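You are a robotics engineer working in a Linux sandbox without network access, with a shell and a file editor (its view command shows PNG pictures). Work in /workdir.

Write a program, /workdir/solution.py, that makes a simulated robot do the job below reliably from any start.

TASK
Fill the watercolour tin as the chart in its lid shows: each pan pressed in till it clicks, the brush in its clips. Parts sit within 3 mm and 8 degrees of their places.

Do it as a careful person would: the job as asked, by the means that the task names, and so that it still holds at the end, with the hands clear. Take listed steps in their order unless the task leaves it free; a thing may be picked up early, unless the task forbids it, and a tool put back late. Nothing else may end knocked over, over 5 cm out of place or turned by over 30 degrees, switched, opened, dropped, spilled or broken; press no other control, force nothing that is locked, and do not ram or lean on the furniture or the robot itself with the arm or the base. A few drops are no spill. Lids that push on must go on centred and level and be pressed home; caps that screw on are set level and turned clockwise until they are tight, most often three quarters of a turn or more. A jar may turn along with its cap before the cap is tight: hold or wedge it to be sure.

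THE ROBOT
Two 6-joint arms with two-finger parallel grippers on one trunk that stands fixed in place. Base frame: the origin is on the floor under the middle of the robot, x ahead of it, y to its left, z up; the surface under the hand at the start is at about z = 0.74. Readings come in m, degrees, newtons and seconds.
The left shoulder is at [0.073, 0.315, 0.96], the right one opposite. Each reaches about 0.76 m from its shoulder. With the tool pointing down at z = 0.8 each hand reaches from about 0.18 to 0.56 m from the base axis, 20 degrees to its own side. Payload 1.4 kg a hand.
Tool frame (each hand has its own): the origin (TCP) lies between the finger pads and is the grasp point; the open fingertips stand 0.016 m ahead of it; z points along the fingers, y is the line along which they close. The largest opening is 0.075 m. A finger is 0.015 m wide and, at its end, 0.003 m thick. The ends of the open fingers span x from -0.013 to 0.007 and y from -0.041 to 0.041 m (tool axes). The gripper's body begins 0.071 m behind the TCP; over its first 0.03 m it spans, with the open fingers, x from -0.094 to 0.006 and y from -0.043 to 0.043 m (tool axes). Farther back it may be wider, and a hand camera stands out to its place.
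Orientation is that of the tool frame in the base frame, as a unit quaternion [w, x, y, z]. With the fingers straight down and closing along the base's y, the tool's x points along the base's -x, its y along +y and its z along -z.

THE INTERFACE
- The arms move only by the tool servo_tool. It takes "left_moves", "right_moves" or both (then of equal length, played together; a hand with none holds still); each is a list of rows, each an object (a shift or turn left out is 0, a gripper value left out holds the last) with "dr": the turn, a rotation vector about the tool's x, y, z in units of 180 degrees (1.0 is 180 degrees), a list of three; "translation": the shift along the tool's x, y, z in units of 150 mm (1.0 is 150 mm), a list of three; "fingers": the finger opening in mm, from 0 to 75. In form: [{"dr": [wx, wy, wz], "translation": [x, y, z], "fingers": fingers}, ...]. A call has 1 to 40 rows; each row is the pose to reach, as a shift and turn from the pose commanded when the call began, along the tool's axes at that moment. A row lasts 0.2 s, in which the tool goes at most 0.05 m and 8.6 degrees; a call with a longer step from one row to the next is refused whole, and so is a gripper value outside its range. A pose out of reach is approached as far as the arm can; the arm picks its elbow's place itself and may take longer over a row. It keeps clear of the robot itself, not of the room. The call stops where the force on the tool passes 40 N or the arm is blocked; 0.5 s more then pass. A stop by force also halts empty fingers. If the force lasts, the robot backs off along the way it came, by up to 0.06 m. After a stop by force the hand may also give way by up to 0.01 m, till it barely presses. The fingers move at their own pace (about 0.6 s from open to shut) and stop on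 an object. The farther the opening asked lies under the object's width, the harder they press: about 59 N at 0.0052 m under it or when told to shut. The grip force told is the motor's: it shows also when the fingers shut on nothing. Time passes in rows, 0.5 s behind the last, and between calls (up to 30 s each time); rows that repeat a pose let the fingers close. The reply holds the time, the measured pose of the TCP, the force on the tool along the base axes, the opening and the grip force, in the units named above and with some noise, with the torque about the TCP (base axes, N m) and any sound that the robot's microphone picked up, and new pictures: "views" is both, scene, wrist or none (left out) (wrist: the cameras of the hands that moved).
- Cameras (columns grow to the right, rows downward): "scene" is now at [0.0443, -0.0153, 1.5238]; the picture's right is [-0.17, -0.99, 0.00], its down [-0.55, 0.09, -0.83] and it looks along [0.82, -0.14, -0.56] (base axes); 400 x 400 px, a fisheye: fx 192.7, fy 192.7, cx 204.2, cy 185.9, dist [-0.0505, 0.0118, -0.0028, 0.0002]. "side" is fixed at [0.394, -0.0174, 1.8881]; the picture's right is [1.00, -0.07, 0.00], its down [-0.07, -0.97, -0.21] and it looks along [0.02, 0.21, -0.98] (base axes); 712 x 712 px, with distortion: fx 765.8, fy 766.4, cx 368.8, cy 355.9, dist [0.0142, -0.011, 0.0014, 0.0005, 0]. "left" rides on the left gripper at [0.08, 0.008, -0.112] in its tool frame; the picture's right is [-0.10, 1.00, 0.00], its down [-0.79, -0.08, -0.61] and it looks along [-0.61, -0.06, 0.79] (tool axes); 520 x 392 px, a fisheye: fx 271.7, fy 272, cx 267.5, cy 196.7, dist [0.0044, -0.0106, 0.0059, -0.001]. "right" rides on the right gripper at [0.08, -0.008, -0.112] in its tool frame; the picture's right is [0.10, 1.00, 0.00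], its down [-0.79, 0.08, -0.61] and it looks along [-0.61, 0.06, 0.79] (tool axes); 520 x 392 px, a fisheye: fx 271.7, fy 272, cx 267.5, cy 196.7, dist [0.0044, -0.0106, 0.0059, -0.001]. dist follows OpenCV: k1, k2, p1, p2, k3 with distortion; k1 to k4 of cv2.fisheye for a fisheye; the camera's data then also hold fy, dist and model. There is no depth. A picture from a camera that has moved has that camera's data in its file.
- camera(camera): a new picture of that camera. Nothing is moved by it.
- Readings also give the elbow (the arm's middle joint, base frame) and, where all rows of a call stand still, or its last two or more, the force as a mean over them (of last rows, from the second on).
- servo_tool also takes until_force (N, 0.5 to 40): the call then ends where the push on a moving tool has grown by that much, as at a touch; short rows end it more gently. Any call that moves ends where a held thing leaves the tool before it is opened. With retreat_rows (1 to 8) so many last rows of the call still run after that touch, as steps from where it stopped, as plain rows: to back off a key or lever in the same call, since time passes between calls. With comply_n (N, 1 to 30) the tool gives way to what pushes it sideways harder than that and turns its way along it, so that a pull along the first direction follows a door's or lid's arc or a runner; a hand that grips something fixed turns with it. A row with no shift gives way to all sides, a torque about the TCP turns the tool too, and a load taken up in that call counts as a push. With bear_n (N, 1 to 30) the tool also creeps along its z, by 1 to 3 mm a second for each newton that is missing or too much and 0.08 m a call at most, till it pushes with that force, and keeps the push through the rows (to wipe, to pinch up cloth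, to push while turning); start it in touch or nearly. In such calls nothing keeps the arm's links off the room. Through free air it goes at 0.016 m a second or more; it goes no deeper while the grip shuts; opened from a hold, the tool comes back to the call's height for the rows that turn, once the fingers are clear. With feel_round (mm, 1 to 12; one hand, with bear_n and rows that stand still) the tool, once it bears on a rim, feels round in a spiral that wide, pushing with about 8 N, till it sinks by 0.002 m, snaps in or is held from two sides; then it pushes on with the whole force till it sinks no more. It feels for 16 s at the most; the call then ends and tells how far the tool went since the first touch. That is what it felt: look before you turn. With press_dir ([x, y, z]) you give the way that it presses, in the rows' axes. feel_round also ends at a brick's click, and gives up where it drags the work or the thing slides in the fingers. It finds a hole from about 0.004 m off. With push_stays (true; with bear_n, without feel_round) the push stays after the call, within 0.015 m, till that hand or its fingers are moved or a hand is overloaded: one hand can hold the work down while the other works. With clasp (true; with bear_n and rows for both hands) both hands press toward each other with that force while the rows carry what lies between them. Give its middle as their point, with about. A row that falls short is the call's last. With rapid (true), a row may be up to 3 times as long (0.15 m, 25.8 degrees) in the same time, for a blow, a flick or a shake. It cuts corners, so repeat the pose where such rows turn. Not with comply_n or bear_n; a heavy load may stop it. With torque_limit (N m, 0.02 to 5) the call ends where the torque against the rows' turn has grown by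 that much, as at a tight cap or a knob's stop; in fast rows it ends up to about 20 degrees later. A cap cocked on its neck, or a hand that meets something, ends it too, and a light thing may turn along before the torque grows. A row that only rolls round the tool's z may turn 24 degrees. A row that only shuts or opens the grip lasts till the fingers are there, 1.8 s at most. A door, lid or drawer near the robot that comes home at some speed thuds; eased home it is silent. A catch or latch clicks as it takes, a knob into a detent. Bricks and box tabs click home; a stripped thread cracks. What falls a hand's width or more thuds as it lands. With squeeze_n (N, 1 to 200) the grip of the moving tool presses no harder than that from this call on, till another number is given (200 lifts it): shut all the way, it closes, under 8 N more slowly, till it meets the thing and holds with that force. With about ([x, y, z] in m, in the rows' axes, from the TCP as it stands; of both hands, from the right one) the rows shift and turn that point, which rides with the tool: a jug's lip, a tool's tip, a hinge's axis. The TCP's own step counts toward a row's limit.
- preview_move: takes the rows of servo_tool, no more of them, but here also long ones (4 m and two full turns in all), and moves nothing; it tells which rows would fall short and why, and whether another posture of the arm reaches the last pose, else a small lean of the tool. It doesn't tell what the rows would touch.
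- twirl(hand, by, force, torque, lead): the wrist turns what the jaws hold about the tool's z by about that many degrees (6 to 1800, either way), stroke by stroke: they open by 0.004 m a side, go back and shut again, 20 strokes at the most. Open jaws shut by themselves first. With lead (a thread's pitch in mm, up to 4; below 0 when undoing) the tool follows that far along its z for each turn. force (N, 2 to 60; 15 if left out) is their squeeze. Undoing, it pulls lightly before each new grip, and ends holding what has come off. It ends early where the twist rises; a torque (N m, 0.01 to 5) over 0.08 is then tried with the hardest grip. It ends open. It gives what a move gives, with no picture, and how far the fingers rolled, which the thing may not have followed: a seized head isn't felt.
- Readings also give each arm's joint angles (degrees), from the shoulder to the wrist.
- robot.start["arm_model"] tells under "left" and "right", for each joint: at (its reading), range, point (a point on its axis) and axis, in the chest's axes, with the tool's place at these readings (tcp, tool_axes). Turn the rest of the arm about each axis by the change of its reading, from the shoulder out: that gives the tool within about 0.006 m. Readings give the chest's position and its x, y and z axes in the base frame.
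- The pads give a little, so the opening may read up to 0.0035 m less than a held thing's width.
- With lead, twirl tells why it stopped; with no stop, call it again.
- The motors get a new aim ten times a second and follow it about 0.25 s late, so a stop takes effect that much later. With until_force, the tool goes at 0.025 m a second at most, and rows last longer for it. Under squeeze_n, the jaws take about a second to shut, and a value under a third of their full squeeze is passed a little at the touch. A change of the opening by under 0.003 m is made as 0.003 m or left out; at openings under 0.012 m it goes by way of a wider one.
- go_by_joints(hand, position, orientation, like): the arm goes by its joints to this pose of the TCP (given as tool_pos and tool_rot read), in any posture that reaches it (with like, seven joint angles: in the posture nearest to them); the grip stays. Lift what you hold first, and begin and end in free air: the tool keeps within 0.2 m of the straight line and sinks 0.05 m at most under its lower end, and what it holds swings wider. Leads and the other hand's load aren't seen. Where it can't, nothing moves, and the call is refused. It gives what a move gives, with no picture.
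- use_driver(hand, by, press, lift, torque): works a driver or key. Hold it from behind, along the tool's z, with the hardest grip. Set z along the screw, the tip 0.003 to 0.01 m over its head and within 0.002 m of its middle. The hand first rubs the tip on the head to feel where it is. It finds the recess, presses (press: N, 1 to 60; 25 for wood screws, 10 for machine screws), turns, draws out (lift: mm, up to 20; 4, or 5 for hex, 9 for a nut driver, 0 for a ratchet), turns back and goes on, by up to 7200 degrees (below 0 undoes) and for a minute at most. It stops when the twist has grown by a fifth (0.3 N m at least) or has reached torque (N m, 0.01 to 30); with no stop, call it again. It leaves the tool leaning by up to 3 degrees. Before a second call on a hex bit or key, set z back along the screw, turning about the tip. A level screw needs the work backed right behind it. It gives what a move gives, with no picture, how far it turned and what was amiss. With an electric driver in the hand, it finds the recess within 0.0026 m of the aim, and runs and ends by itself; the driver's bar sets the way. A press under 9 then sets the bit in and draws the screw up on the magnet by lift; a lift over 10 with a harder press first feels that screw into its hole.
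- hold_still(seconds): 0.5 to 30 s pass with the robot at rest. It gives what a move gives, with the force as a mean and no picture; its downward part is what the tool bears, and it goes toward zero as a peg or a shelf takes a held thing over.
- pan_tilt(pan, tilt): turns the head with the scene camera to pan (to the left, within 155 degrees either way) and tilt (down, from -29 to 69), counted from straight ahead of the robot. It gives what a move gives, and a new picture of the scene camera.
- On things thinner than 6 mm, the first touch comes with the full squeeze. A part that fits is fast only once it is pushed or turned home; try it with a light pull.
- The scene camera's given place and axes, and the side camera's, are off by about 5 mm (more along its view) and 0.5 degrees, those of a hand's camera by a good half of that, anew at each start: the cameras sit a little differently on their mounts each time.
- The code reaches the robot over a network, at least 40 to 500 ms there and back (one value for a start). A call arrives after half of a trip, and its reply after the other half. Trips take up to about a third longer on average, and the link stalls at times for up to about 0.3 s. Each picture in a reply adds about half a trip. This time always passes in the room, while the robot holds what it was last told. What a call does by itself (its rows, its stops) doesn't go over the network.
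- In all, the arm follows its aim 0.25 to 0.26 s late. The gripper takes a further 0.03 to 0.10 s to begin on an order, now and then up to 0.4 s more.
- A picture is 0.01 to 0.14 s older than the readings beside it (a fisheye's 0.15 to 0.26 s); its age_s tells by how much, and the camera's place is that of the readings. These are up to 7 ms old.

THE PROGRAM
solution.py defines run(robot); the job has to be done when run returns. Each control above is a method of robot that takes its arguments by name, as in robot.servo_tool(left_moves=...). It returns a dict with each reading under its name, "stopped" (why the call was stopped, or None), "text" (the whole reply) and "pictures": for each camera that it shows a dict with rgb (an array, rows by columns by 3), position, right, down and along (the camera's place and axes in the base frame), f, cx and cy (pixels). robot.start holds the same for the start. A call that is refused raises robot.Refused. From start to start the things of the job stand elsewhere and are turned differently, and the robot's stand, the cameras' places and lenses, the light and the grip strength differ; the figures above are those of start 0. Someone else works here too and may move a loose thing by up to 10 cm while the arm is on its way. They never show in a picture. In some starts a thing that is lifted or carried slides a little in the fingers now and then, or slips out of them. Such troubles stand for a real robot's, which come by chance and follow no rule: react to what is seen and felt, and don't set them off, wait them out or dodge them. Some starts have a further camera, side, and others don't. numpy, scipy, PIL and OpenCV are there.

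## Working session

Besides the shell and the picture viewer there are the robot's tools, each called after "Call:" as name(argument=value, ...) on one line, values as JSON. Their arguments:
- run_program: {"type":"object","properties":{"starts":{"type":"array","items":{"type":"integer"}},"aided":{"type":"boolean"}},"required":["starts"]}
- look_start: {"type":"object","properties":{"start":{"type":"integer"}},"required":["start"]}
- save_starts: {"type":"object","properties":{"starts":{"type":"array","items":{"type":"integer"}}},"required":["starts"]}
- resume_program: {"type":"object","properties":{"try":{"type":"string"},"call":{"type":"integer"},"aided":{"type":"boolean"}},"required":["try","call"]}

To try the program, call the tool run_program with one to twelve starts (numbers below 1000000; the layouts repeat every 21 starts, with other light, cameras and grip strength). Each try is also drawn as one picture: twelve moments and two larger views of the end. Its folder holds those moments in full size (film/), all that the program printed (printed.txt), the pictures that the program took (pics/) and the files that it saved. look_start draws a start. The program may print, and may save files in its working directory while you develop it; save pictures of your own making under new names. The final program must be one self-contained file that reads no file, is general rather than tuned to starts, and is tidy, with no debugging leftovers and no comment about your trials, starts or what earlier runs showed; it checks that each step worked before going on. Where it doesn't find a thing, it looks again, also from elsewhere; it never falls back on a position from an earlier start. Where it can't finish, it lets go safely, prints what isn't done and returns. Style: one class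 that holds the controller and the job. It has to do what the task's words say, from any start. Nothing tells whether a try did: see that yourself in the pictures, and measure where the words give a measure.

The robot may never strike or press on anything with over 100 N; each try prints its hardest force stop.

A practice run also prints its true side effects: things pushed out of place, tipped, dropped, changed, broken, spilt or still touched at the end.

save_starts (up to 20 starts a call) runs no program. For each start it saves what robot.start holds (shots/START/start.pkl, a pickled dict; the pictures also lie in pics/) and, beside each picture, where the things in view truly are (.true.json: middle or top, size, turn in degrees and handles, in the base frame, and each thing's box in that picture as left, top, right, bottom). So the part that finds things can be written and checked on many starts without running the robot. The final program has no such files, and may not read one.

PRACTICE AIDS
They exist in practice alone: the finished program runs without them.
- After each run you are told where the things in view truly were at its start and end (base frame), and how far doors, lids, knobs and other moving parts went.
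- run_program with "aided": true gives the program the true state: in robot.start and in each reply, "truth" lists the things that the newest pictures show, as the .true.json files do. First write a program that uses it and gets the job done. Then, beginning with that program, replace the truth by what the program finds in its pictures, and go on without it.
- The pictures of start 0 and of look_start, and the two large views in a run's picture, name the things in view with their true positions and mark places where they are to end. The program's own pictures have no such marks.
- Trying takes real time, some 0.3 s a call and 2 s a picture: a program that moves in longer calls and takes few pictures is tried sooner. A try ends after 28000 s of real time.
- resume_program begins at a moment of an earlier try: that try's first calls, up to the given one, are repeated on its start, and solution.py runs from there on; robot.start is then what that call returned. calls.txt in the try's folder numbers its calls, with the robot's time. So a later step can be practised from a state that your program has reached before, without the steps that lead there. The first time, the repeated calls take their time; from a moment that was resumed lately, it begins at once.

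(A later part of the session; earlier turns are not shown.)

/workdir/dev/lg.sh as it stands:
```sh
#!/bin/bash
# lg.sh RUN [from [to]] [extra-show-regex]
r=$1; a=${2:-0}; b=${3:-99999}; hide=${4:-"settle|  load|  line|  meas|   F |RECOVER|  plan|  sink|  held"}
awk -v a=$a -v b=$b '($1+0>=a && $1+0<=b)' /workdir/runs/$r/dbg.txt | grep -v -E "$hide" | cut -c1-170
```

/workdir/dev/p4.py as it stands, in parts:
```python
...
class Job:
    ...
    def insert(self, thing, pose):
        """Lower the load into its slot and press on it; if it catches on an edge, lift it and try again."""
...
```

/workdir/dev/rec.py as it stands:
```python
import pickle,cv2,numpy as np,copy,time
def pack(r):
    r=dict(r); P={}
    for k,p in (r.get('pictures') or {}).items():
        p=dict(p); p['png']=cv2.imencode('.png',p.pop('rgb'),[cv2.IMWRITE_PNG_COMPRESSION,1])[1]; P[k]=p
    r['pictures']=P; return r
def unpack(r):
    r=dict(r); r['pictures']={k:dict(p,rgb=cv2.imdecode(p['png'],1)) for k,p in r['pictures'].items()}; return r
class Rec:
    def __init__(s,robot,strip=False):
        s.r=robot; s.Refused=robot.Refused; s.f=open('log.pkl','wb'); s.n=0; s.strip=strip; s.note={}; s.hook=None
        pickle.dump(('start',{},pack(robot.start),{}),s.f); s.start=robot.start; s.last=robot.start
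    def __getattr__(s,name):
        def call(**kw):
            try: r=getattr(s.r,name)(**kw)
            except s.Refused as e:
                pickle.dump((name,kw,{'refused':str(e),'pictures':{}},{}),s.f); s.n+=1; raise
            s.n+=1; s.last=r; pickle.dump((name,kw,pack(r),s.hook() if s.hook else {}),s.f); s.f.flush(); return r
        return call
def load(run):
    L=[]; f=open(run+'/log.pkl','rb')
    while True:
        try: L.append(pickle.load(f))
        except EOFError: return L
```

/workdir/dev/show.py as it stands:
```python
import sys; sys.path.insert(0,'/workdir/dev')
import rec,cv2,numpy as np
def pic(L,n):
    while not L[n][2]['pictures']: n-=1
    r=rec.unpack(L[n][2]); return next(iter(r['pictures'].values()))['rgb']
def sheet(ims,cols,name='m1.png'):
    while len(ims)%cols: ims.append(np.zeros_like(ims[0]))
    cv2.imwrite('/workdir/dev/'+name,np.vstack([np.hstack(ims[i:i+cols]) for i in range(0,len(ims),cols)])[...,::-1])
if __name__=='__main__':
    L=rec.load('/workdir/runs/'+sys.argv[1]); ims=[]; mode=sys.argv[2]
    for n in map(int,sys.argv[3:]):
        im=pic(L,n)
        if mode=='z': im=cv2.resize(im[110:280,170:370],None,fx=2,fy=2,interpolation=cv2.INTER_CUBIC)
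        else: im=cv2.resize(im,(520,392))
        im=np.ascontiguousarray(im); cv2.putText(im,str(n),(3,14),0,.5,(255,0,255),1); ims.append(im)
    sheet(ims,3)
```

```bash
cd /workdir; export OPENBLAS_NUM_THREADS=1; dev/lg.sh 030_start23 471 545 "settle" | cut -c1-140;  dev/lg.sh 030_start23 564 614 "settle" | cut -c1-140; python dev/show.py 030_start24 f 13 16 21 28 35 59; cp dev/m1.png dev/m2.png;  python dev/show.py 030_start23 f 485 489 495 512 525 160
```

```text
471   DONE viridian pan true [-0.  -0.1  0. ] yaw 0 tilt 0
471 HANDLE lampblack pan t=1269 err [ 0.2  2.1 -0.2] tilt 0/0
474   plan left final 1.3 pitch 5 w 30 up 1.00 [-40.  47.  -5. -50.  -0.  28.]
476   meas True err [ 0.3  1.5 -0.1] tilt 0/0 misfit 0.044
477   line 10 n1 [-0.1  0.5] z 10.5 [-1.1  0.1  0.1]
478   meas True err [0.3 1.1 0. ] tilt 0/0 misfit 0.068
480   line 4 n2 [ 0.5 -0.1] z 3.6 [-1.   0.7  0.1]
482   sink n2 [ 0.5 -0.1  0.2] 
483   held [ 0.6 -0.  17.7] gap 0.0289 True
483   plan left final 1.2 pitch 6 w 30 up 1.00 [-40.  47.  -4. -51.   0.  28.]
486   load [-0.2  0.5 18.8] turn [-0.   2.1 -0. ] true [ 1.6  0.5 15.5] tilt 8/6
486   plan left final 1.2 pitch 8 w 30 up 1.00 [-41.  44.   0. -55.   1.  29.]
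488   load [-0.3 -0.1 19.5] turn [-0.   3.5 -0. ] true [ 2.3  0.5 15.7] tilt 1/2
490   line 16 n2 [ 0.8 -0.9] z 16.0 [-0.3  0.8 -0.1]
491   load [-0.3  0.3 19. ] turn [ 0.   2.6 -0. ] true [ 1.8 -0.2 15.4] tilt 2/4
493   line 8 n2 [ 1.  -0.2] z 7.8 [-0.4  1.6 -0.1]
494   load [-0.3 -0.1 19. ] turn [-0.   2.6 -0. ] true [ 2.9 -0.7 15.7] tilt 1/3
496   line 8 n2 [-0.4 -0.1] z 8.2 [ 0.6  0.9 -0.1]
498   sink n2 [-1.1  0.9  0.8] true [3.8 0.1 5. ] yaw 0 tilt 2
499    F [-1.7, 0.5, 11.3] press 0.7719 true [3.8 0.1 4. ] yaw 0 tilt 2
500    F [-0.3, -2.0, 15.4] press 0.7708 true [ 4.  -0.9  4. ] yaw 0 tilt 2
501    F [-0.5, 0.0, 1.9] press 0.7739 true [ 4.  -0.9  4. ] yaw 0 tilt 2
503   FEEL None False true [3.8 0.1 5. ] yaw 0 tilt 2
505   load [-0.2  0.4 18.7] turn [ 0.   3.2 -0. ] true [ 3.6 -0.3 15.8] tilt 1/2
507   line 16 n2 [-0.2 -0.8] z 16.8 [ 0.7  0.4 -0.1]
508   load [-0.4  0.2 19.1] turn [-0.   3.4  0. ] true [ 2.4  0.3 15.4] tilt 1/3
510   line 8 n2 [-0.1  0.5] z 9.8 [ 0.6  0.5 -0.2]
511   load [-0.2  0.5 18.7] turn [ 0.   2.9 -0. ] true [ 2.2 -0.7 15. ] tilt 1/3
514   line 8 n3 [-0.1 -0.9] z 9.8 [ 0.9  1.2 -0.1]
516   sink n2 [-0.6 -0.3  1.5] true [3.5 1.1 5. ] yaw 0 tilt 2
517    F [-0.1, -0.4, 11.2] press 0.772 true [3.5 1.1 5. ] yaw 0 tilt 2
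518    F [-0.2, -0.1, 15.1] press 0.7704 true [3.5 1.1 4. ] yaw 0 tilt 1
519    F [0.8, -0.2, 3.2] press 0.7738 true [3.5 1.1 4. ] yaw 0 tilt 1
521   FEEL None False true [3.5 1.1 4. ] yaw 0 tilt 2
525   review err [1.5 0.7 0. ] tilt 0/14 True
525   left lampblack pan true [1.6 0.5 2. ] yaw 2 tilt 14
525 HANDLE lampblack pan t=1427 err [1.5 0.7 0. ] tilt 0/14
525   POKE true [1.6 0.5 2. ] yaw 2 tilt 14
528   line 12 n1 [-0.6 -0.4] z 12.6 [-0.2 -0.9 -0. ]
530   line 8 n1 [0.1 0. ] z 8.5 [-0.2 -0.9 -0. ]
535   sink n5 [-0.1 -0.5  3.1] 
536    F [-1.9, 1.7, 12.9] press 0.7767 true [1.6 0.5 2. ] yaw 2 tilt 14
537    F [-1.8, 1.2, 18.5] press 0.7757 true [1.6 0.5 2. ] yaw 2 tilt 14
538    F [0.2, -0.9, 23.7] press 0.7745 true [1.6 0.5 2. ] yaw 2 tilt 14
539    F [-0.6, 1.2, 27.6] press 0.7719 true [1.6 0.5 2. ] yaw 2 tilt 14
540    F [0.0, -0.1, 6.1] press 0.7792 true [1.6 0.5 2. ] yaw 2 tilt 13
543   review err [ 1.4 -0.3  0. ] tilt 0/10 True
543   left lampblack pan true [ 1.8 -0.5  2. ] yaw 2 tilt 10
543 HANDLE lampblack pan t=1466 err [ 1.4 -0.3  0. ] tilt 0/10
545   plan left stop 6.1 pitch -0 w 30 up 1.00 [-13.  31.  30. -63.  -2.  47.]
564   review err [ 0.6  2.1 -1.3] tilt 0/0 False
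564   left lampblack pan true [  82.8 -166.6   -5. ] yaw -15 tilt 0
564 HANDLE lampblack pan t=1518 err [ 0.6  2.1 -1.3] tilt 0/0
566   plan left final 1.3 pitch 5 w 30 up 1.00 [-40.  47.  -5. -50.  -0.  28.]
568   meas True err [ 1.1  0.2 -0.5] tilt 0/0 misfit 0.065
569   line 10 n1 [-0.6 -0.1] z 10.2 [-0.3  0.7 -0.3]
570   meas True err [ 0.8  0.3 -0.3] tilt 0/0 misfit 0.050
572   line 4 n2 [-0.2 -0.5] z 4.6 [-0.3  0.7  0.2]
573   sink n1 [ 0.9 -0.7  1. ] 
574   held [ 1.8 -0.  18.5] gap 0.0289 True
574   plan left final 1.2 pitch 5 w 30 up 1.00 [-40.  47.  -5. -50.  -0.  28.]
577   load [ 0.8  0.5 19.9] turn [ 0.   2.5 -0. ] true [ 2.4  1.1 17.1] tilt 8/6
577   plan left final 1.1 pitch 8 w 30 up 1.00 [-41.  45.  -1. -54.   1.  28.]
579   load [ 0.7  0.4 19. ] turn [-0.  -1.1  0. ] true [ 3.1  0.1 16.7] tilt 4/2
581   line 16 n2 [ 1.3 -1.3] z 14.8 [-0.1  0.5  0. ]
582   load [ 0.9  0.5 19.6] turn [ 0.   2.5 -0. ] true [ 3.5 -1.1 16.2] tilt 3/1
586   line 8 n4 [-0.  -0.6] z 10.0 [-0.1  0.6  0.1]
587   load [ 0.9  0.4 19.8] turn [ 0.  3. -0.] true [ 3.3 -0.9 17. ] tilt 0/3
587   line 8 n0 [ 0.3 -0.1] z 9.3 [-0.   0.1  0.1]
589   sink n2 [-0.8  1.5  0.7] true [3.8 0.1 4. ] yaw 1 tilt 2
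590    F [-2.3, 2.1, 10.3] press 0.7725 true [3.8 0.1 4. ] yaw 1 tilt 2
591    F [-0.2, 1.4, 15.4] press 0.7704 true [ 2.8 -0.2  4. ] yaw 0 tilt 2
592    F [-1.4, 0.8, 0.8] press 0.7733 true [ 2.8 -0.2  4. ] yaw 0 tilt 2
594   FEEL None False true [2.5 0.8 4. ] yaw 0 tilt 3
596   load [-0.2  0.6 18.9] turn [ 0.   3.2 -0. ] true [ 4.  -0.6 15.8] tilt 1/3
597   line 16 n1 [-0.4 -1.4] z 17.2 [ 0.9  0.3 -0.2]
598   load [-0.3  0.9 17.3] turn [ 0.  -2.5 -0. ] true [ 3.1  0.2 15.3] tilt 6/4
600   line 8 n2 [0.7 0.7] z 9.9 [0.2 0.5 0.2]
601   load [-0.3  0.8 18.3] turn [-0.   0.7  0. ] true [ 3.7 -1.3 15.9] tilt 3/9
604   line 8 n3 [-0.8  0.4] z 9.9 [-0.1  0.6 -0.2]
605   sink n1 [-2.   0.6  0.6] true [ 5.  -0.6  3. ] yaw 0 tilt 7
606    F [-0.7, 0.7, 9.9] press 0.7703 true [ 5.  -0.6  3. ] yaw 0 tilt 7
607    F [1.4, -0.4, 15.6] press 0.7694 true [ 5.  -0.6  3. ] yaw 0 tilt 7
608    F [-1.1, 1.2, 0.4] press 0.7723 true [ 5.  -0.6  3. ] yaw 0 tilt 7
610   FEEL None False true [ 5.  -0.6  3. ] yaw 0 tilt 6
614   review err [ 3.7 -0.3  0. ] tilt 0/16 True
614   left lampblack pan true [3.8 0.1 2. ] yaw 0 tilt 16
614 HANDLE lampblack pan t=1673 err [ 3.7 -0.3  0. ] tilt 0/16
614   POKE true [3.8 0.1 2. ] yaw 0 tilt 16
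```

View /workdir/dev/m2.png

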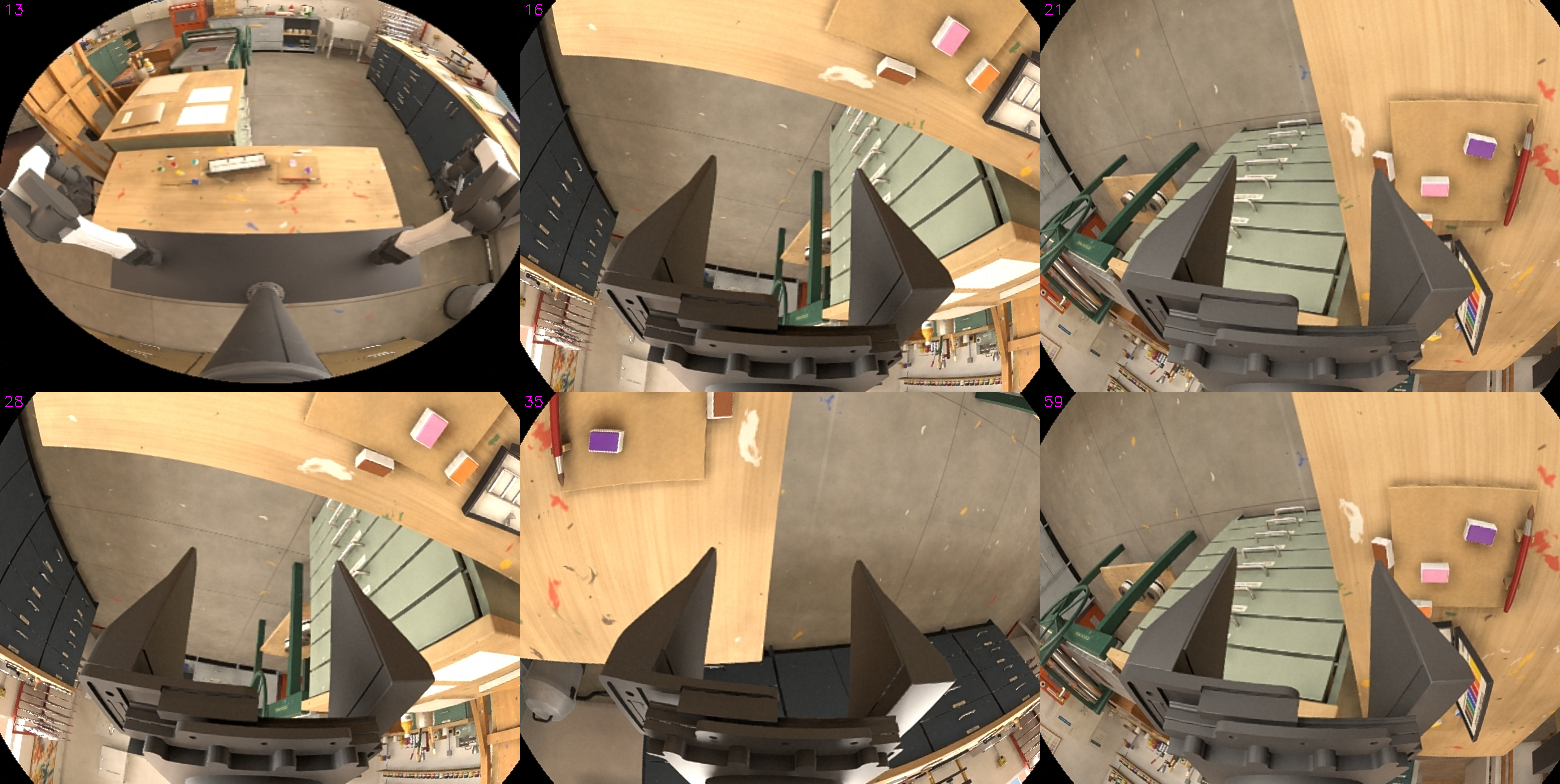

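View /workdir/dev/m1.png

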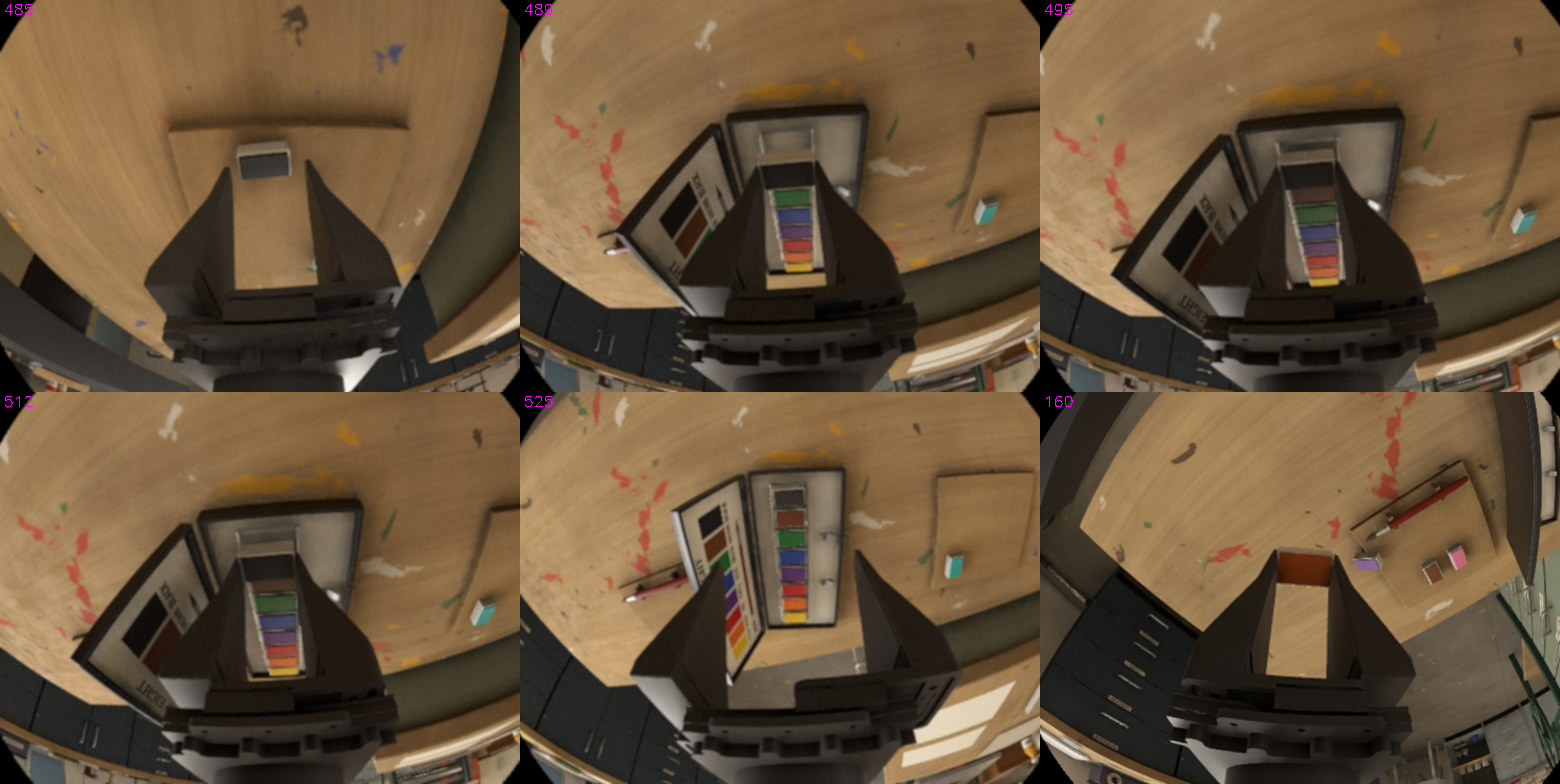

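```bash
cd /workdir; export OPENBLAS_NUM_THREADS=1; dev/lg.sh 030_start23 303 471 "settle|meas|line|plan|heard|   F|no tin|review|left" | cut -c1-120; python - <<'E'
import sys; sys.path.insert(0,'/workdir/dev')
import rec
L=rec.load('/workdir/runs/030_start23')
for n in (502,520,593): print(L[n][2]['text'][:420].replace('\n',' | '))
E
sed -n '/^def track_paint/,/^# ---/p' dev/p3.py; sed -n '/^def track_edges/,/^# ---/p' dev/p2.py
```

```text
303   DONE umber pan true [-0.2 -0.1  0. ] yaw 0 tilt 0
303 HANDLE cobalt pan t=832 err [1.5 1.4 0.5] tilt 26/24
318   sink n1 [0.5 0.7 0.4] 
319   held [-0.3  0.  15.7] gap 0.0181 False
322   load [-0.8  0.1 14.5] turn [ 0.  -1.3  0. ] true [-0.4 -1.4 15. ] tilt 2/5
326   sink n2 [-5.2  1.9  0.1] true [ 150.7 -166.    -3. ] yaw 15 tilt 3
330   stock [ 335.6  282.8 1001.1] ['red(255,109)']
330 HANDLE cobalt pan t=911 err [ 0.   1.4 -0.6] tilt 0/0
341   sink n2 [ 1.  -0.6  0.3] 
342   held [ 1.6  0.  17.8] gap 0.0289 True
345   load [ 1.1 -0.5 18.6] turn [ 0.   3.3 -0. ] true [ 2.2  1.  17.9] tilt 7/4
347   load [ 1.1 -0.3 18.3] turn [-0.   2.4 -0. ] true [ 2.6 -0.6 19.5] tilt 2/0
349   load [ 1.1 -0.4 18.6] turn [ 0.   3.4 -0. ] true [ 2.2  0.2 17.5] tilt 1/3
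351   load [ 1.  -0.5 17.5] turn [-0.  -0.2  0. ] true [ 2.1  0.5 17. ] tilt 4/4
355   load [ 1.  -0.5 18.4] turn [-0.   2.4  0. ] true [ 1.8 -0.5 17.9] tilt 3/1
360   sink n2 [ 0.1 -0.1  1.3] true [ 0.4 -1.1  2. ] yaw 1 tilt 3
364   DONE cobalt pan true [ 0.1 -0.1  0. ] yaw 1 tilt 0
364 HANDLE crimson pan t=1003 err [-0.   2.6 -0.1] tilt 0/0
373   sink n1 [ 0.5 -0.4  0.9] 
374   held [ 2.4 -0.  18.6] gap 0.0289 True
377   load [ 1.5  0.8 19.3] turn [ 0.   0.5 -0. ] true [ 4.5  0.6 18.8] tilt 5/5
379   load [ 1.7 -0.1 19.7] turn [ 0.   2.7 -0.1] true [ 4.3  0.1 20.2] tilt 7/4
381   load [ 1.7  0.6 19.3] turn [ 0.   1.2 -0. ] true [ 3.7 -1.  18. ] tilt 2/3
385   load [ 1.3  1.  17.8] turn [ 0.  -4.8 -0. ] true [ 3.9 -1.1 17.8] tilt 6/1
385 A step failed: the place has gone out of reach
385 RECOVER
389   load [ 2.  -0.4 18.8] turn [-0.   0.8 -0. ] true [ 2.8  1.4 19.5] tilt 11/11
391   load [ 1.4  1.1 17.8] turn [ 0.  -4.8 -0. ] true [ 3.3 -0.6 18.1] tilt 7/2
391 A step failed: the place has gone out of reach
391 RECOVER
395   load [ 2.  -0.5 18.6] turn [-0.   0.2  0. ] true [ 2.9  1.7 19.3] tilt 11/11
398   sink n1 [-1.8  0.5  0.8] true [183.8 -12.1  -3. ] yaw 46 tilt 1
402 HANDLE crimson pan t=1095 err [ 0.4  0.4 -1.3] tilt 0/0
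413   sink n1 [-0.2  0.7  0.6] 
414   held [ 1.9 -0.  18.4] gap 0.0289 True
417   load [ 1.1  0.8 18.5] turn [-0.  1.  0.] true [ 2.9  0.4 16.2] tilt 9/8
419   load [ 1.   0.8 18.7] turn [ 0.   0.9 -0. ] true [ 1.5 -0.7 17.1] tilt 1/2
421   load [ 1.   0.8 18.8] turn [ 0.   1.3 -0. ] true [ 1.6 -1.4 17.2] tilt 0/2
424   load [ 1.   0.8 18.6] turn [0.  0.5 0. ] true [ 2.3 -0.6 18.3] tilt 1/2
430   sink n3 [-0.6  0.8  1.9] true [ 0.4 -0.2  3. ] yaw 0 tilt 2
434   DONE crimson pan true [-0.5 -0.4  0. ] yaw 0 tilt 0
434 HANDLE viridian pan t=1175 err [-1.   1.7 -0. ] tilt 0/0
446   sink n1 [0.8 0.2 0. ] 
447   held [ 1.3 -0.  17.5] gap 0.0289 True
450   load [ 0.9 -0.2 18.5] turn [ 0.   3.9 -0.1] true [ 2.5  0.1 16.4] tilt 10/6
452   load [ 0.9  0.  17.9] turn [ 0.   2.3 -0. ] true [ 2.3 -0.5 15.6] tilt 2/4
454   load [ 0.9  0.  17.2] turn [ 0.   0.1 -0. ] true [ 3.1 -1.6 15.3] tilt 3/3
460   load [ 0.9  0.  17.2] turn [ 0.   0.1 -0. ] true [ 1.9 -0.  15.7] tilt 1/1
467   sink n4 [ 1.  -0.  -0.1] true [0.9 0.2 1. ] yaw 0 tilt 1
471   DONE viridian pan true [-0.  -0.1  0. ] yaw 0 tilt 0
471 HANDLE lampblack pan t=1269 err [ 0.2  2.1 -0.2] tilt 0/0
time: 1361.7 | left_tool_pos: [0.3707, 0.0094, 0.7729] | left_tool_rot: [0.086, 0.11, 0.989, -0.049] | left_contact_force: [0.7, 0.3, 9.8] | left_mean force: [-0.58, 0.55, 9.48] | left_moment: [0.24, 0.11, 0.04] | left_finger_gap: 0.0289 | left_finger_force: 53.9 | left_joint angles: [40.7, 43.8, 0.0, 92.1, 32.8, 90.9, 27.8] | left_elbow: [0.214, 0.168, 1.151] | right_tool_pos: [0.2393, -0.4641, 0.9722] | right_tool_rot: [-0.002, 0.358, 0
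time: 1419.7 | left_tool_pos: [0.3713, 0.0082, 0.7725] | left_tool_rot: [0.094, 0.108, 0.988, -0.051] | left_contact_force: [-2.9, 2.9, 10.1] | left_mean force: [-0.44, 0.46, 9.47] | left_moment: [0.18, 0.04, 0.01] | left_finger_gap: 0.0289 | left_finger_force: 54.1 | left_joint angles: [40.9, 43.3, 0.0, 93.1, 31.4, 91.3, 28.2] | left_elbow: [0.2118, 0.1679, 1.1521] | right_tool_pos: [0.2394, -0.464, 0.9726] | right_tool_rot: [-0.001, 0.3
time: 1609.5 | left_tool_pos: [0.3726, 0.0076, 0.7719] | left_tool_rot: [0.088, 0.105, 0.99, -0.042] | left_contact_force: [0.4, 0.1, 9.7] | left_mean force: [-0.24, 0.61, 9.43] | left_moment: [0.21, 0.11, -0.03] | left_finger_gap: 0.0289 | left_finger_force: 54.5 | left_joint angles: [41.0, 44.5, 0.0, 91.0, 33.5, 91.8, 28.7] | left_elbow: [0.2151, 0.1659, 1.148] | right_tool_pos: [0.2396, -0.4636, 0.9733] | right_tool_rot: [0.001, 0.357,
def track_paint(view, guess, paint, spread):
    """Fit the outline of a pan's paint. Gives the pose and the number of edge points that fit."""
    rgb, tint = cv2.GaussianBlur(view.rgb * view.gain / SHADES[WHITE], (0, 0), 0.6), SHADES[paint] / SHADES[WHITE]
    pale = rgb.min(2)
    dull = pale if paint == BLACK else 1 - rgb @ unit(tint - tint.mean())
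    start = pose = inverse(view.pose) @ guess
    half = PAN_PAINT[-1]
    for reach in (6, 3, 2, 1.5):
        eye, found = place(inverse(pose)), []
        for out in np.array([(1, 0, 0), (-1, 0, 0), (0, 1, 0), (0, -1, 0)]):
            middle = half * (out + UP) - 0.002 * UP * (eye @ out > half @ np.abs(out))
            along = 0.85 * half * np.cross(UP, out)
            edges = edge_points([(middle - along, middle + along, out, 10)])
            uv, normals = edge_normals(view, pose, edges)
            offset, contrast = find_edges(pale if eye @ out > 0.04 else dull, uv, normals, reach)
            found.append((edges[0], uv + offset[:, None] * normals, normals, contrast > 0.04))
        points, uv, normals, clear = map(np.concatenate, zip(*found))
        clear &= in_sight(view, uv - 2.5 * normals)

        def residuals(x):
            return ((pixels(view, apply(pose @ twist(x), points)) - uv) * normals).sum(-1) * clear * 0.45

        x, _ = least_squares(residuals, [1e-4] * 3 + [1e-5] * 3, spread, untwist(inverse(start) @ pose), reach / 6)
        good = clear & (np.abs(residuals(x)) < 0.4)
        pose = pose @ twist(x)
    return SimpleNamespace(pose=view.pose @ pose, count=good.sum())


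def turn_between(a, b):
    """The angle between two attitudes of a pan, which looks the same turned end for end."""
    return norm(untwist(inverse(a) @ b @ spin(2, [0, np.pi]))[:, :3]).min()


def fuse(sightings):
    """The attitude that suits the latest sightings best, at the point nearest to all their lines of sight."""
    sightings = sightings[-4:]
    attitudes = []
    for sighting in sorted(sightings, key=lambda s: norm(place(s.pose) - place(s.view.pose)) / s.shown ** 2):
        if all(turn_between(sighting.pose, other) > 9 * DEG for other in attitudes):
            attitudes.append(sighting.pose)
    options = [[s if turn_between(s.pose, attitude) < 9 * DEG else
                judge_pans(s.view, refit_pan(s.view, frame(attitude[:3, :3], place(s.pose)), 0.02)[None])[0]
                for s in sightings] for attitude in attitudes]
    best = np.argmin([sum(s.cost for s in option) for option in options])
    weights, points = [], [place(s.pose) for s in options[best]]
    for s, point in zip(sightings, points):
        line = point - place(s.view.pose)
        weights.append(np.linalg.inv(np.eye(3) * (0.008 * norm(line)) ** 2 + np.outer(line, line) * (0.015 + 0.2 * s.misfit) ** 2))
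    point = np.linalg.solve(sum(weights), sum(w @ p for w, p in zip(weights, points)))
    return frame(attitudes[best][:3, :3], point), options[best]


def guess_pans(view, point, paint_map, white_map):
    """For each way of lying, the pose near a point that covers most paint and white; the best few, with scores."""
    seen = inverse(view.pose) @ shift(point)
    step = 0.0016 * view.focal[0] / norm(place(seen))
    centre = pixels(view, place(seen))
    uv, moves = centre + step * grid(range(-12, 13), range(-12, 13)), step * grid(range(-5, 6), range(-5, 6))
    layers = pan_layers((seen @ ATTITUDES).reshape(-1, 4, 4), rays(view, uv), 0.4 * step / view.focal[0])
    scores = sum(part.sum(1) @ sample(image, uv + moves[:, None]).T
                 for part, image in ((layers[:, 6:], paint_map), (layers[:, :6], white_map))).reshape(len(LEANS), -1)
    guesses = []
    for lean in np.argsort(-scores.max(1)):
        yaw, move = divmod(scores[lean].argmax(), len(moves))
        guesses.append((scores[lean].max(), shift(on_level(view, centre + moves[move], point[2])) @ ATTITUDES[lean, yaw]))
    return guesses


def on_level(view, uv, height):
    """The points at a height that show at pixels uv."""
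    direction = rays(view, uv) @ view.pose[:3, :3].T
    return place(view.pose) + direction * ((height - place(view.pose)[2]) / np.minimum(direction[..., 2:], -1e-3))


def find_pans(view, wanted):
    """The pans that the view shows at the places for which wanted(points) holds."""
    white_map = np.clip(evidence(view, [WHITE]), -0.6, 1 if view.ground == WOOD else 0.1)
    seeds = []
    for k in view.sought:
        blob = cv2.GaussianBlur(view.odds[..., k] * view.free / np.float32(255), (0, 0), 4)
        rows, columns = np.nonzero((blob > (0.35 if view.ground == WOOD or k == BLACK else 0.15)) & (blob >= cv2.dilate(blob, np.ones((15, 15)))))
        points = on_level(view, np.stack([columns, rows], 1), TABLE + 0.015)
        near = wanted(points) & (norm(points - place(view.pose)) < 0.36)
        seeds += [(k, point) for point in points[near]]
    found = []
    for k, point in seeds:
        if any(norm(point - place(pan.pose)) < 0.014 for pan in found):
            continue
        guesses = guess_pans(view, point - 0.005 * UP, evidence(view, [k] if k < WHITE else list(range(WHITE))), white_map)
        if guesses[0][0] < (45 if view.ground == WOOD else 15) or any(norm(place(guesses[0][1]) - place(pan.pose)) < 0.008 for pan in found):
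            continue
        pan = best_pan(view, [pose for _, pose in guesses[:3]])
        if is_pan(pan) and all(norm(place(pan.pose) - place(other.pose)) > 0.012 for other in found):
            found.append(pan)
    return found


# ---------------------------------------------------------------- the brush
```

```bash
cd /workdir; cat dev/p2.py
```

```text
from p1 import *


# ---------------------------------------------------------------- pictures

LINEAR = ((np.arange(256) / 255) ** 2.2).astype(np.float32)
CAMERA_MOUNT = {"left": twist((-0.4966, -0.5474, 1.6017, 0.0801, 0.0078, -0.1108)),
                "right": twist((-0.5338, -0.4838, 1.4155, 0.08, -0.0079, -0.1115))}


def make_view(picture, pose):
    """A fisheye picture with its lens, its pose and the mask of pixels that show the room."""
    rgb = np.asarray(picture["rgb"], np.uint8)
    view = SimpleNamespace(rgb=rgb, pose=pose, focal=np.array([picture["f"], picture["fy"]]),
                           centre=np.array([picture["cx"], picture["cy"]]), dist=picture["dist"],
                           free=np.zeros(rgb.shape[:2], np.uint8))
    view.free[2:-2, 2:-2] = 1
    rows, columns = np.indices(rgb.shape[:2])
    view.free[np.hypot(columns - view.centre[0], rows - view.centre[1]) > 1.02 * view.focal[0]] = 0
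    return view


def lens(view, angle):
    square = angle ** 2
    return 1 + square * np.polyval(view.dist[3::-1], square)


def pixels(view, points):
    """Where points given in the camera's frame show."""
    radius = np.hypot(points[..., 0], points[..., 1]) + 1e-12
    angle = np.minimum(np.arctan2(radius, points[..., 2]), 1.5)
    return points[..., :2] * (angle * lens(view, angle) / radius)[..., None] * view.focal + view.centre


def rays(view, uv):
    """The directions of pixels in the camera's frame."""
    m = (uv - view.centre) / view.focal
    radius = angle = norm(m) + 1e-12
    for _ in range(5):
        angle = radius / lens(view, angle)
    return np.concatenate([m * (np.sin(angle) / radius)[..., None], np.cos(angle)[..., None]], -1)


def project(view, points):
    """Where points given in the base frame show."""
    return pixels(view, (points - place(view.pose)) @ view.pose[:3, :3])


def sample(image, uv, method=cv2.INTER_LINEAR):
    """The image at pixels uv (any shape); zero outside it."""
    flat = uv.reshape(-1, 2).astype(np.float32)
    padded = np.resize(flat, (len(flat) // 512 + 1, 512, 2))
    values = cv2.remap(image, padded, None, method).reshape((-1,) + image.shape[2:])
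    return values[:len(flat)].reshape(uv.shape[:-1] + image.shape[2:])


def in_sight(view, uv):
    return sample(view.free, uv, cv2.INTER_NEAREST) > 0


def cover(view, points, grow=0):
    """Take the outline of points (camera frame) out of the view's free pixels."""
    hull = cv2.convexHull(np.round(pixels(view, points)).astype(np.int32))
    cv2.fillConvexPoly(view.free, hull, 0)
    cv2.polylines(view.free, [hull], True, 0, 1 + 2 * grow)


def cover_boxes(view, boxes):
    """Mask boxes (pose in the base frame, half size)."""
    for pose, half in boxes:
        cover(view, apply(inverse(view.pose) @ pose, grid(*[np.linspace(-h, h, 2 + int(h / 0.02)) for h in half])), 1)


def cover_hand(view, mount, gap):
    """Mask the fingers and the gripper's body."""
    for side in (-1, 1):
        outline = [(x, side * (gap / 2 + y), z) for z, thick in ((0.016, 0.0025), (-0.01, 0.0075), (-0.058, 0.028))
                   for x in (z - 0.02, 0.0065) for y in (0, thick)]
        cover(view, apply(inverse(mount), outline[:8]), 2)
        cover(view, apply(inverse(mount), outline[4:]), 2)
    cover(view, apply(inverse(mount), grid((-0.094, 0.008), (-0.06, 0, 0.06), (-0.066, -0.1))), 4)


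def hidden(eye, points, boxes):
    """Which points lie behind one of the boxes as seen from the eye."""
    behind = np.zeros(len(points), bool)
    for pose, half in boxes:
        start, ends = apply(inverse(pose), [eye])[0], apply(inverse(pose), points)
        times = (np.array([-half, half])[:, None] - start) / (ends - start + 1e-12)
        enter, leave = times.min(0).max(-1), times.max(0).min(-1)
        behind |= (enter < leave) & (enter < 0.995) & (leave > 0)
    return behind


def find_edges(image, uv, normals, reach):
    """The offset along each normal to the steepest rise of the image, and the rise's contrast."""
    steps = np.arange(-reach - 1.5, reach + 1.6, 0.5)
    along = normals[:, ::-1] * (-1, 1)
    lines = uv[:, None, None] + normals[:, None, None] * steps[:, None, None] + along[:, None, None] * [[-1], [0], [1]]
    profile = sample(image, lines, cv2.INTER_CUBIC).mean(2)
    rise, steps = profile[:, 2:] - profile[:, :-2], steps[1:-1]
    row = np.arange(len(uv))
    k = (rise * np.exp(-0.5 * (steps / reach) ** 2))[:, 2:-2].argmax(1) + 2
    before, peak, after = rise[row, k - 1], rise[row, k], rise[row, k + 1]
    offset = np.clip(0.5 * (before - after) / np.minimum(before - 2 * peak + after, -1e-9), -1, 1)
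    return steps[k] + 0.5 * offset, peak / (profile[row, k + 1] + 0.01)


def edge_normals(view, pose, edges):
    """Pixels of edge points (point, tangent, bright side), and normals towards the bright side."""
    uv, ahead, bright = pixels(view, apply(pose, edges[0] + 1e-4 * np.array([0 * edges[1], edges[1], edges[2]])))
    normals = unit((ahead - uv)[:, ::-1] * (-1, 1))
    return uv, normals * np.sign(((bright - uv) * normals).sum(-1))[:, None]


def edge_points(segments):
    """Points, tangents and bright sides along segments (start, end, bright side, count)."""
    rows = [(np.add(a, np.subtract(b, a) * (i + 0.5) / n), unit(np.subtract(b, a)), side)
            for a, b, side, n in segments for i in range(n)]
    return np.array(rows, float).transpose(1, 0, 2)


def least_squares(residuals, steps, spread, offset=0.0, scale=1.0, rounds=3):
    """Robust Gauss-Newton about zero, with a prior of the given spread about -offset."""
    x = np.zeros(len(steps))
    for _ in range(rounds):
        r = residuals(x + np.vstack([np.zeros(len(x)), np.diag(steps)]))
        slopes = (r[1:] - r[0]) / np.reshape(steps, (-1, 1))
        weighted = slopes / (scale ** 2 + r[0] ** 2)
        stiffness = weighted @ slopes.T + np.diag(1 / np.square(spread))
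        tries = x - np.outer([0.5, 1, 2, 4], np.linalg.solve(stiffness, weighted @ r[0] + (x + offset) / np.square(spread)))
        costs = np.log1p((residuals(tries) / scale) ** 2).sum(1) + norm((tries + offset) / spread) ** 2
        x = tries[costs.argmin()]
    return x, stiffness


# ---------------------------------------------------------------- the tin

FLOOR, WELL_Y, WELL_PITCH, CLIP_Y = 0.0054, 0.0085, 0.022, -0.03
WELL_X = (np.arange(8) - 3.5) * WELL_PITCH
CARD = LID @ shift((0, 0, -0.0059))
SQUARES = CARD @ shift(grid(WELL_X, [0.056], [0]))
WELLS = shift(grid(WELL_X, [WELL_Y], [0.011]))
CLIPS = shift((0, CLIP_Y, 0.012))
PAN_ROW = (shift((0, WELL_Y, 0.011)), np.array([0.088, 0.016, 0.007]))


def tin_edges(eye):
    """The tin's borders between black and white that show from the eye (tin frame)."""
    tray, card = [], []
    for s in (-1, 1):
        z = FLOOR if s * eye[0] < 0.1 else 0.013
        tray.append(((s * 0.1001, -0.037, z), (s * 0.1001, 0.037, z), (-s, 0, 0), 18))
        z = FLOOR if s * eye[1] < 0.043 else 0.013
        tray.append(((-0.094, s * 0.043, z), (0.094, s * 0.043, z), (0, -s, 0), 32))
        if s * eye[0] < 0.1:
            tray.append(((s * 0.103, -0.037, 0.013), (s * 0.103, 0.037, 0.013), (s, 0, 0), 8))
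        if s * eye[0] < 0.09:
            card.append(((s * 0.0979, 0.012, 0), (s * 0.0979, 0.08, 0), (-s, 0, 0), 10))
        for x in WELL_X:
            u = 0.056 + s * 0.0159
            card.append(((x + s * 0.0097, 0.043, 0), (x + s * 0.0097, 0.069, 0), (s, 0, 0), 4))
            card.append(((x - 0.007, u, 0), (x + 0.007, u, 0), (0, s, 0), 3))
    if eye[1] < 0.043:
        tray.append(((-0.094, -0.0463, 0.013), (0.094, -0.0463, 0.013), (0, -1, 0), 16))
    card.append(((-0.09, 0.0077, 0), (0.09, 0.0077, 0), (0, 1, 0), 16))
    edges = edge_points(tray)
    edges = edges[:, ~hidden(eye, edges[0], [PAN_ROW, (LID @ shift((0, 0.052, -0.004)), np.array([0.106, 0.046, 0.008]))])]
    if unit(eye - place(SQUARES[3])) @ CARD[:3, 2] > 0.2:
        chart = edge_points(card) @ CARD[:3, :3].T
        chart[0] += place(CARD)
        edges = np.concatenate([edges, chart[:, ~hidden(eye, chart[0], [PAN_ROW])]], 1)
    return edges


def track_tin(view, guess, reaches=(7, 5, 3, 2, 1.5)):
    """Fit the tin's edges. The fit is good if most of them match, and sure if those of an end do too."""
    image = cv2.GaussianBlur(LINEAR[view.rgb.min(2)], (0, 0), 0.7)
    start = pose = inverse(view.pose) @ guess
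    for reach in reaches:
        edges = tin_edges(place(inverse(pose)))
        uv, normals = edge_normals(view, pose, edges)
        shown = in_sight(view, uv) & in_sight(view, uv + 3 * normals) & in_sight(view, uv - 3 * normals)
        if shown.sum() < 30:
            return SimpleNamespace(pose=guess, shown=0, count=0, good=False, sure=False)
        points, uv, normals = edges[0, shown], uv[shown], normals[shown]
        offset, contrast = find_edges(image, uv, normals, reach)
        clear = contrast > 0.12

        def residuals(x):
            moved = pixels(view, apply(pose @ twist(x), points[clear])) - uv[clear]
            return (moved * normals[clear]).sum(-1) - offset[clear] + 0.1

        x, stiffness = least_squares(residuals, [1e-4] * 3 + [1e-5] * 3, [0.03] * 3 + [0.01] * 3,
                                     untwist(inverse(start) @ pose), reach / 4)
        good = np.abs(residuals(x)) < 0.7
        pose = pose @ twist(x)
    fit = SimpleNamespace(pose=view.pose @ pose, shown=len(points), count=good.sum(), stiffness=stiffness)
    ends = np.abs(points[:, 0]) > 0.1
    fit.good = fit.count > max(0.6 * fit.shown, 40)
    fit.sure = fit.good and good[ends[clear]].sum() > max(0.5 * ends.sum(), 5)
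    return fit


# ---------------------------------------------------------------- the fingers

def finger_edges(gap):
    """The fingers' outline as their own camera sees it (tool frame)."""
    segments = []
    for s in (-1, 1):
        outer, inner = np.array([[(6.5, 2.9, 16), (6.5, 7.7, -11.2), (6.8, 19.5, -40)],
                                 [(-6.6, 0, 16), (-27.3, 0.5, -10), (-46.7, 2.1, -30)]]) * (1e-3, s * 1e-3, 1e-3)
        tip = np.array([(0.0065, s * 0.0009, 0.016), (0.0065, s * 0.002, 0.016)])
        for line, side, count in ((outer, (0, s, 0), 8), (inner, (0, -s, 0), 6), (tip, (0, 0, 1), 3)):
            line = line + (0, s * gap / 2, 0)
            segments += [(a, b, side, count) for a, b in zip(line, line[1:])]
    return edge_points(segments)


def fit_mount(views, nominal):
    """Where the camera sits on the hand, from views of the fingers at different openings; and the share that fits."""
    images = [cv2.GaussianBlur(LINEAR[view.rgb].mean(2), (0, 0), 0.7) for view in views]
    start = pose = inverse(nominal)
    for reach in (7, 5, 3, 2, 1.5, 1.5):
        found = []
        for view, image in zip(views, images):
            edges = finger_edges(view.gap)
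            uv, normals = edge_normals(view, pose, edges)
            offset, contrast = find_edges(image, uv, normals, reach)
            found.append((edges[0], uv + offset[:, None] * normals, normals, contrast > 0.2))
        points, uv, normals, clear = map(np.concatenate, zip(*found))

        def residuals(x):
            return ((pixels(views[0], apply(twist(x) @ pose, points)) - uv) * normals).sum(-1)[..., clear]

        x, _ = least_squares(residuals, [1e-4] * 3 + [1e-5] * 3, [0.005] * 3 + [0.002, 0.002, 0.003],
                             untwist(pose @ inverse(start)), reach / 5)
        share = (np.abs(residuals(x)) < 0.4).sum() / len(points)
        pose = twist(x) @ pose
    return inverse(pose), share
```

```bash
cd /workdir; export OPENBLAS_NUM_THREADS=1; python - <<'E'
import sys; sys.path.insert(0,'/workdir/dev')
import rec,re,glob,numpy as np
np.set_printoptions(suppress=True,precision=1)
L=rec.load('/workdir/runs/030_start23')
for n in (502,520,593): print(L[n][2]['text'][-230:].replace('\n',' | '))
del L
f=lambda s:np.array(s.split(),float)
D={};S={}
for r in glob.glob('/workdir/runs/030_start*')+glob.glob('/workdir/runs/028_start*'):
    for l in open(r+'/dbg.txt'):
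        m=re.search(r'HANDLE (\w+)',l)
        if m: c=m[1]
        m=re.search(r'plan \w+ (\w+)',l)
        if m: fin=m[1]=='final'
        m=re.search(r'held \[(.*?)\]',l)
        if m: h=f(m[1]); first=True
        m=re.search(r'load \[(.*?)\] turn \[(.*?)\] true \[(.*?)\]',l)
        if m and fin: D.setdefault(c,[]).append(np.r_[f(m[1])-h,f(m[1])-f(m[3]),h-f(m[3])])
        m=re.search(r'sink n\d \[(.*?)\] true \[(.*?)\]',l)
        if m and fin and abs(f(m[2])).max()<12: S.setdefault(c,[]).append(np.r_[np.abs(f(m[2])),f(m[1])[2]-f(m[2])[2]])
for c,d in D.items(): d=np.array(d); print('%10s'%c,len(d),'moved/est-true/grasp-true',np.median(d,0),'sd',1.48*np.median(np.abs(d-np.median(d,0)),0)[3:],'sink',len(S[c]),np.mean(S[c],0))
E
```

```text
tool's z of: [150.0, -90.0] | the left tool went since the first touch: [-0.0001, 0.0, 0.0001] | chest position: [-0.0001, 0.0, 0.9599] | chest axes: [[1.0, 0.0, 0.0001], [0.0, 1.0, 0.0], [-0.0001, 0.0, 1.0]] | head pan, tilt: [0.0, 62.0]
tool's z of: [150.0, -90.0] | the left tool went since the first touch: [-0.0001, 0.0, 0.0001] | chest position: [-0.0001, 0.0, 0.9599] | chest axes: [[1.0, 0.0, 0.0001], [0.0, 1.0, 0.0], [-0.0001, 0.0, 1.0]] | head pan, tilt: [0.0, 62.0]
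tool's z of: [150.0, -90.0] | the left tool went since the first touch: [0.0001, 0.0, -0.0005] | chest position: [-0.0001, 0.0, 0.9599] | chest axes: [[1.0, 0.0, 0.0001], [0.0, 1.0, 0.0], [-0.0001, 0.0, 1.0]] | head pan, tilt: [0.0, 62.0]
   gamboge 58 moved/est-true/grasp-true [-0.6  0.2  0.8 -0.4  0.5  0.9 -0.1  0.2 -0.4] sd [1.9 1.4 1.2 2.  1.3 1. ] sink 15 [ 1.4  0.6  2.5 -1.1]
   crimson 51 moved/est-true/grasp-true [-0.7  0.   0.6 -1.5  0.2  0.5 -0.9 -0.1 -0.2] sd [1.5 1.6 0.6 1.5 1.2 1. ] sink 12 [ 0.7  0.5  2.2 -1. ]
    cobalt 51 moved/est-true/grasp-true [-0.4 -0.5  0.6 -0.7 -0.6  0.3 -0.2 -0.4 -0.1] sd [0.6 0.9 0.9 0.7 0.9 0.6] sink 13 [ 0.5  0.7  2.  -0.8]
  viridian 47 moved/est-true/grasp-true [-0.3  0.  -0.1 -0.9 -0.3  0.3 -0.5 -0.2  0. ] sd [1.  0.7 0.9 1.  0.6 0.9] sink 12 [ 0.4  0.4  1.4 -0.2]
 lampblack 75 moved/est-true/grasp-true [-0.8  0.5  1.  -2.1  0.6  1.8 -1.2  0.3  0.8] sd [1.2 1.  1.5 1.  0.9 1.8] sink 20 [ 2.1  0.5  3.1 -2. ]
     umber 51 moved/est-true/grasp-true [-0.5  0.  -0.1 -0.7 -0.3 -0.3 -0.3 -0.3 -0.4] sd [1.2 1.  0.7 1.3 0.7 0.6] sink 13 [ 0.5  0.7  1.8 -0.2]
     mauve 51 moved/est-true/grasp-true [-0.4 -0.2  0.4 -0.6 -0.4  0.3 -0.3 -0.4 -0.1] sd [1.3 0.9 1.  1.6 0.7 1. ] sink 13 [ 1.1  0.8  2.4 -0.9]
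   cadmium 59 moved/est-true/grasp-true [-0.5  0.   0.7 -0.9  0.2  0.2  0.  -0.2 -0.4] sd [1.6 1.3 0.7 1.5 1.  0.7] sink 12 [ 1.4  0.5  2.6 -1. ]
    travel 43 moved/est-true/grasp-true [ 0.   0.  -0.6  0.2  0.1 -0.8  0.   0.1 -0.3] sd [1.3 0.9 1.9 0.9 0.7 0.7] sink 10 [0.6 0.6 1.6 0. ]
```

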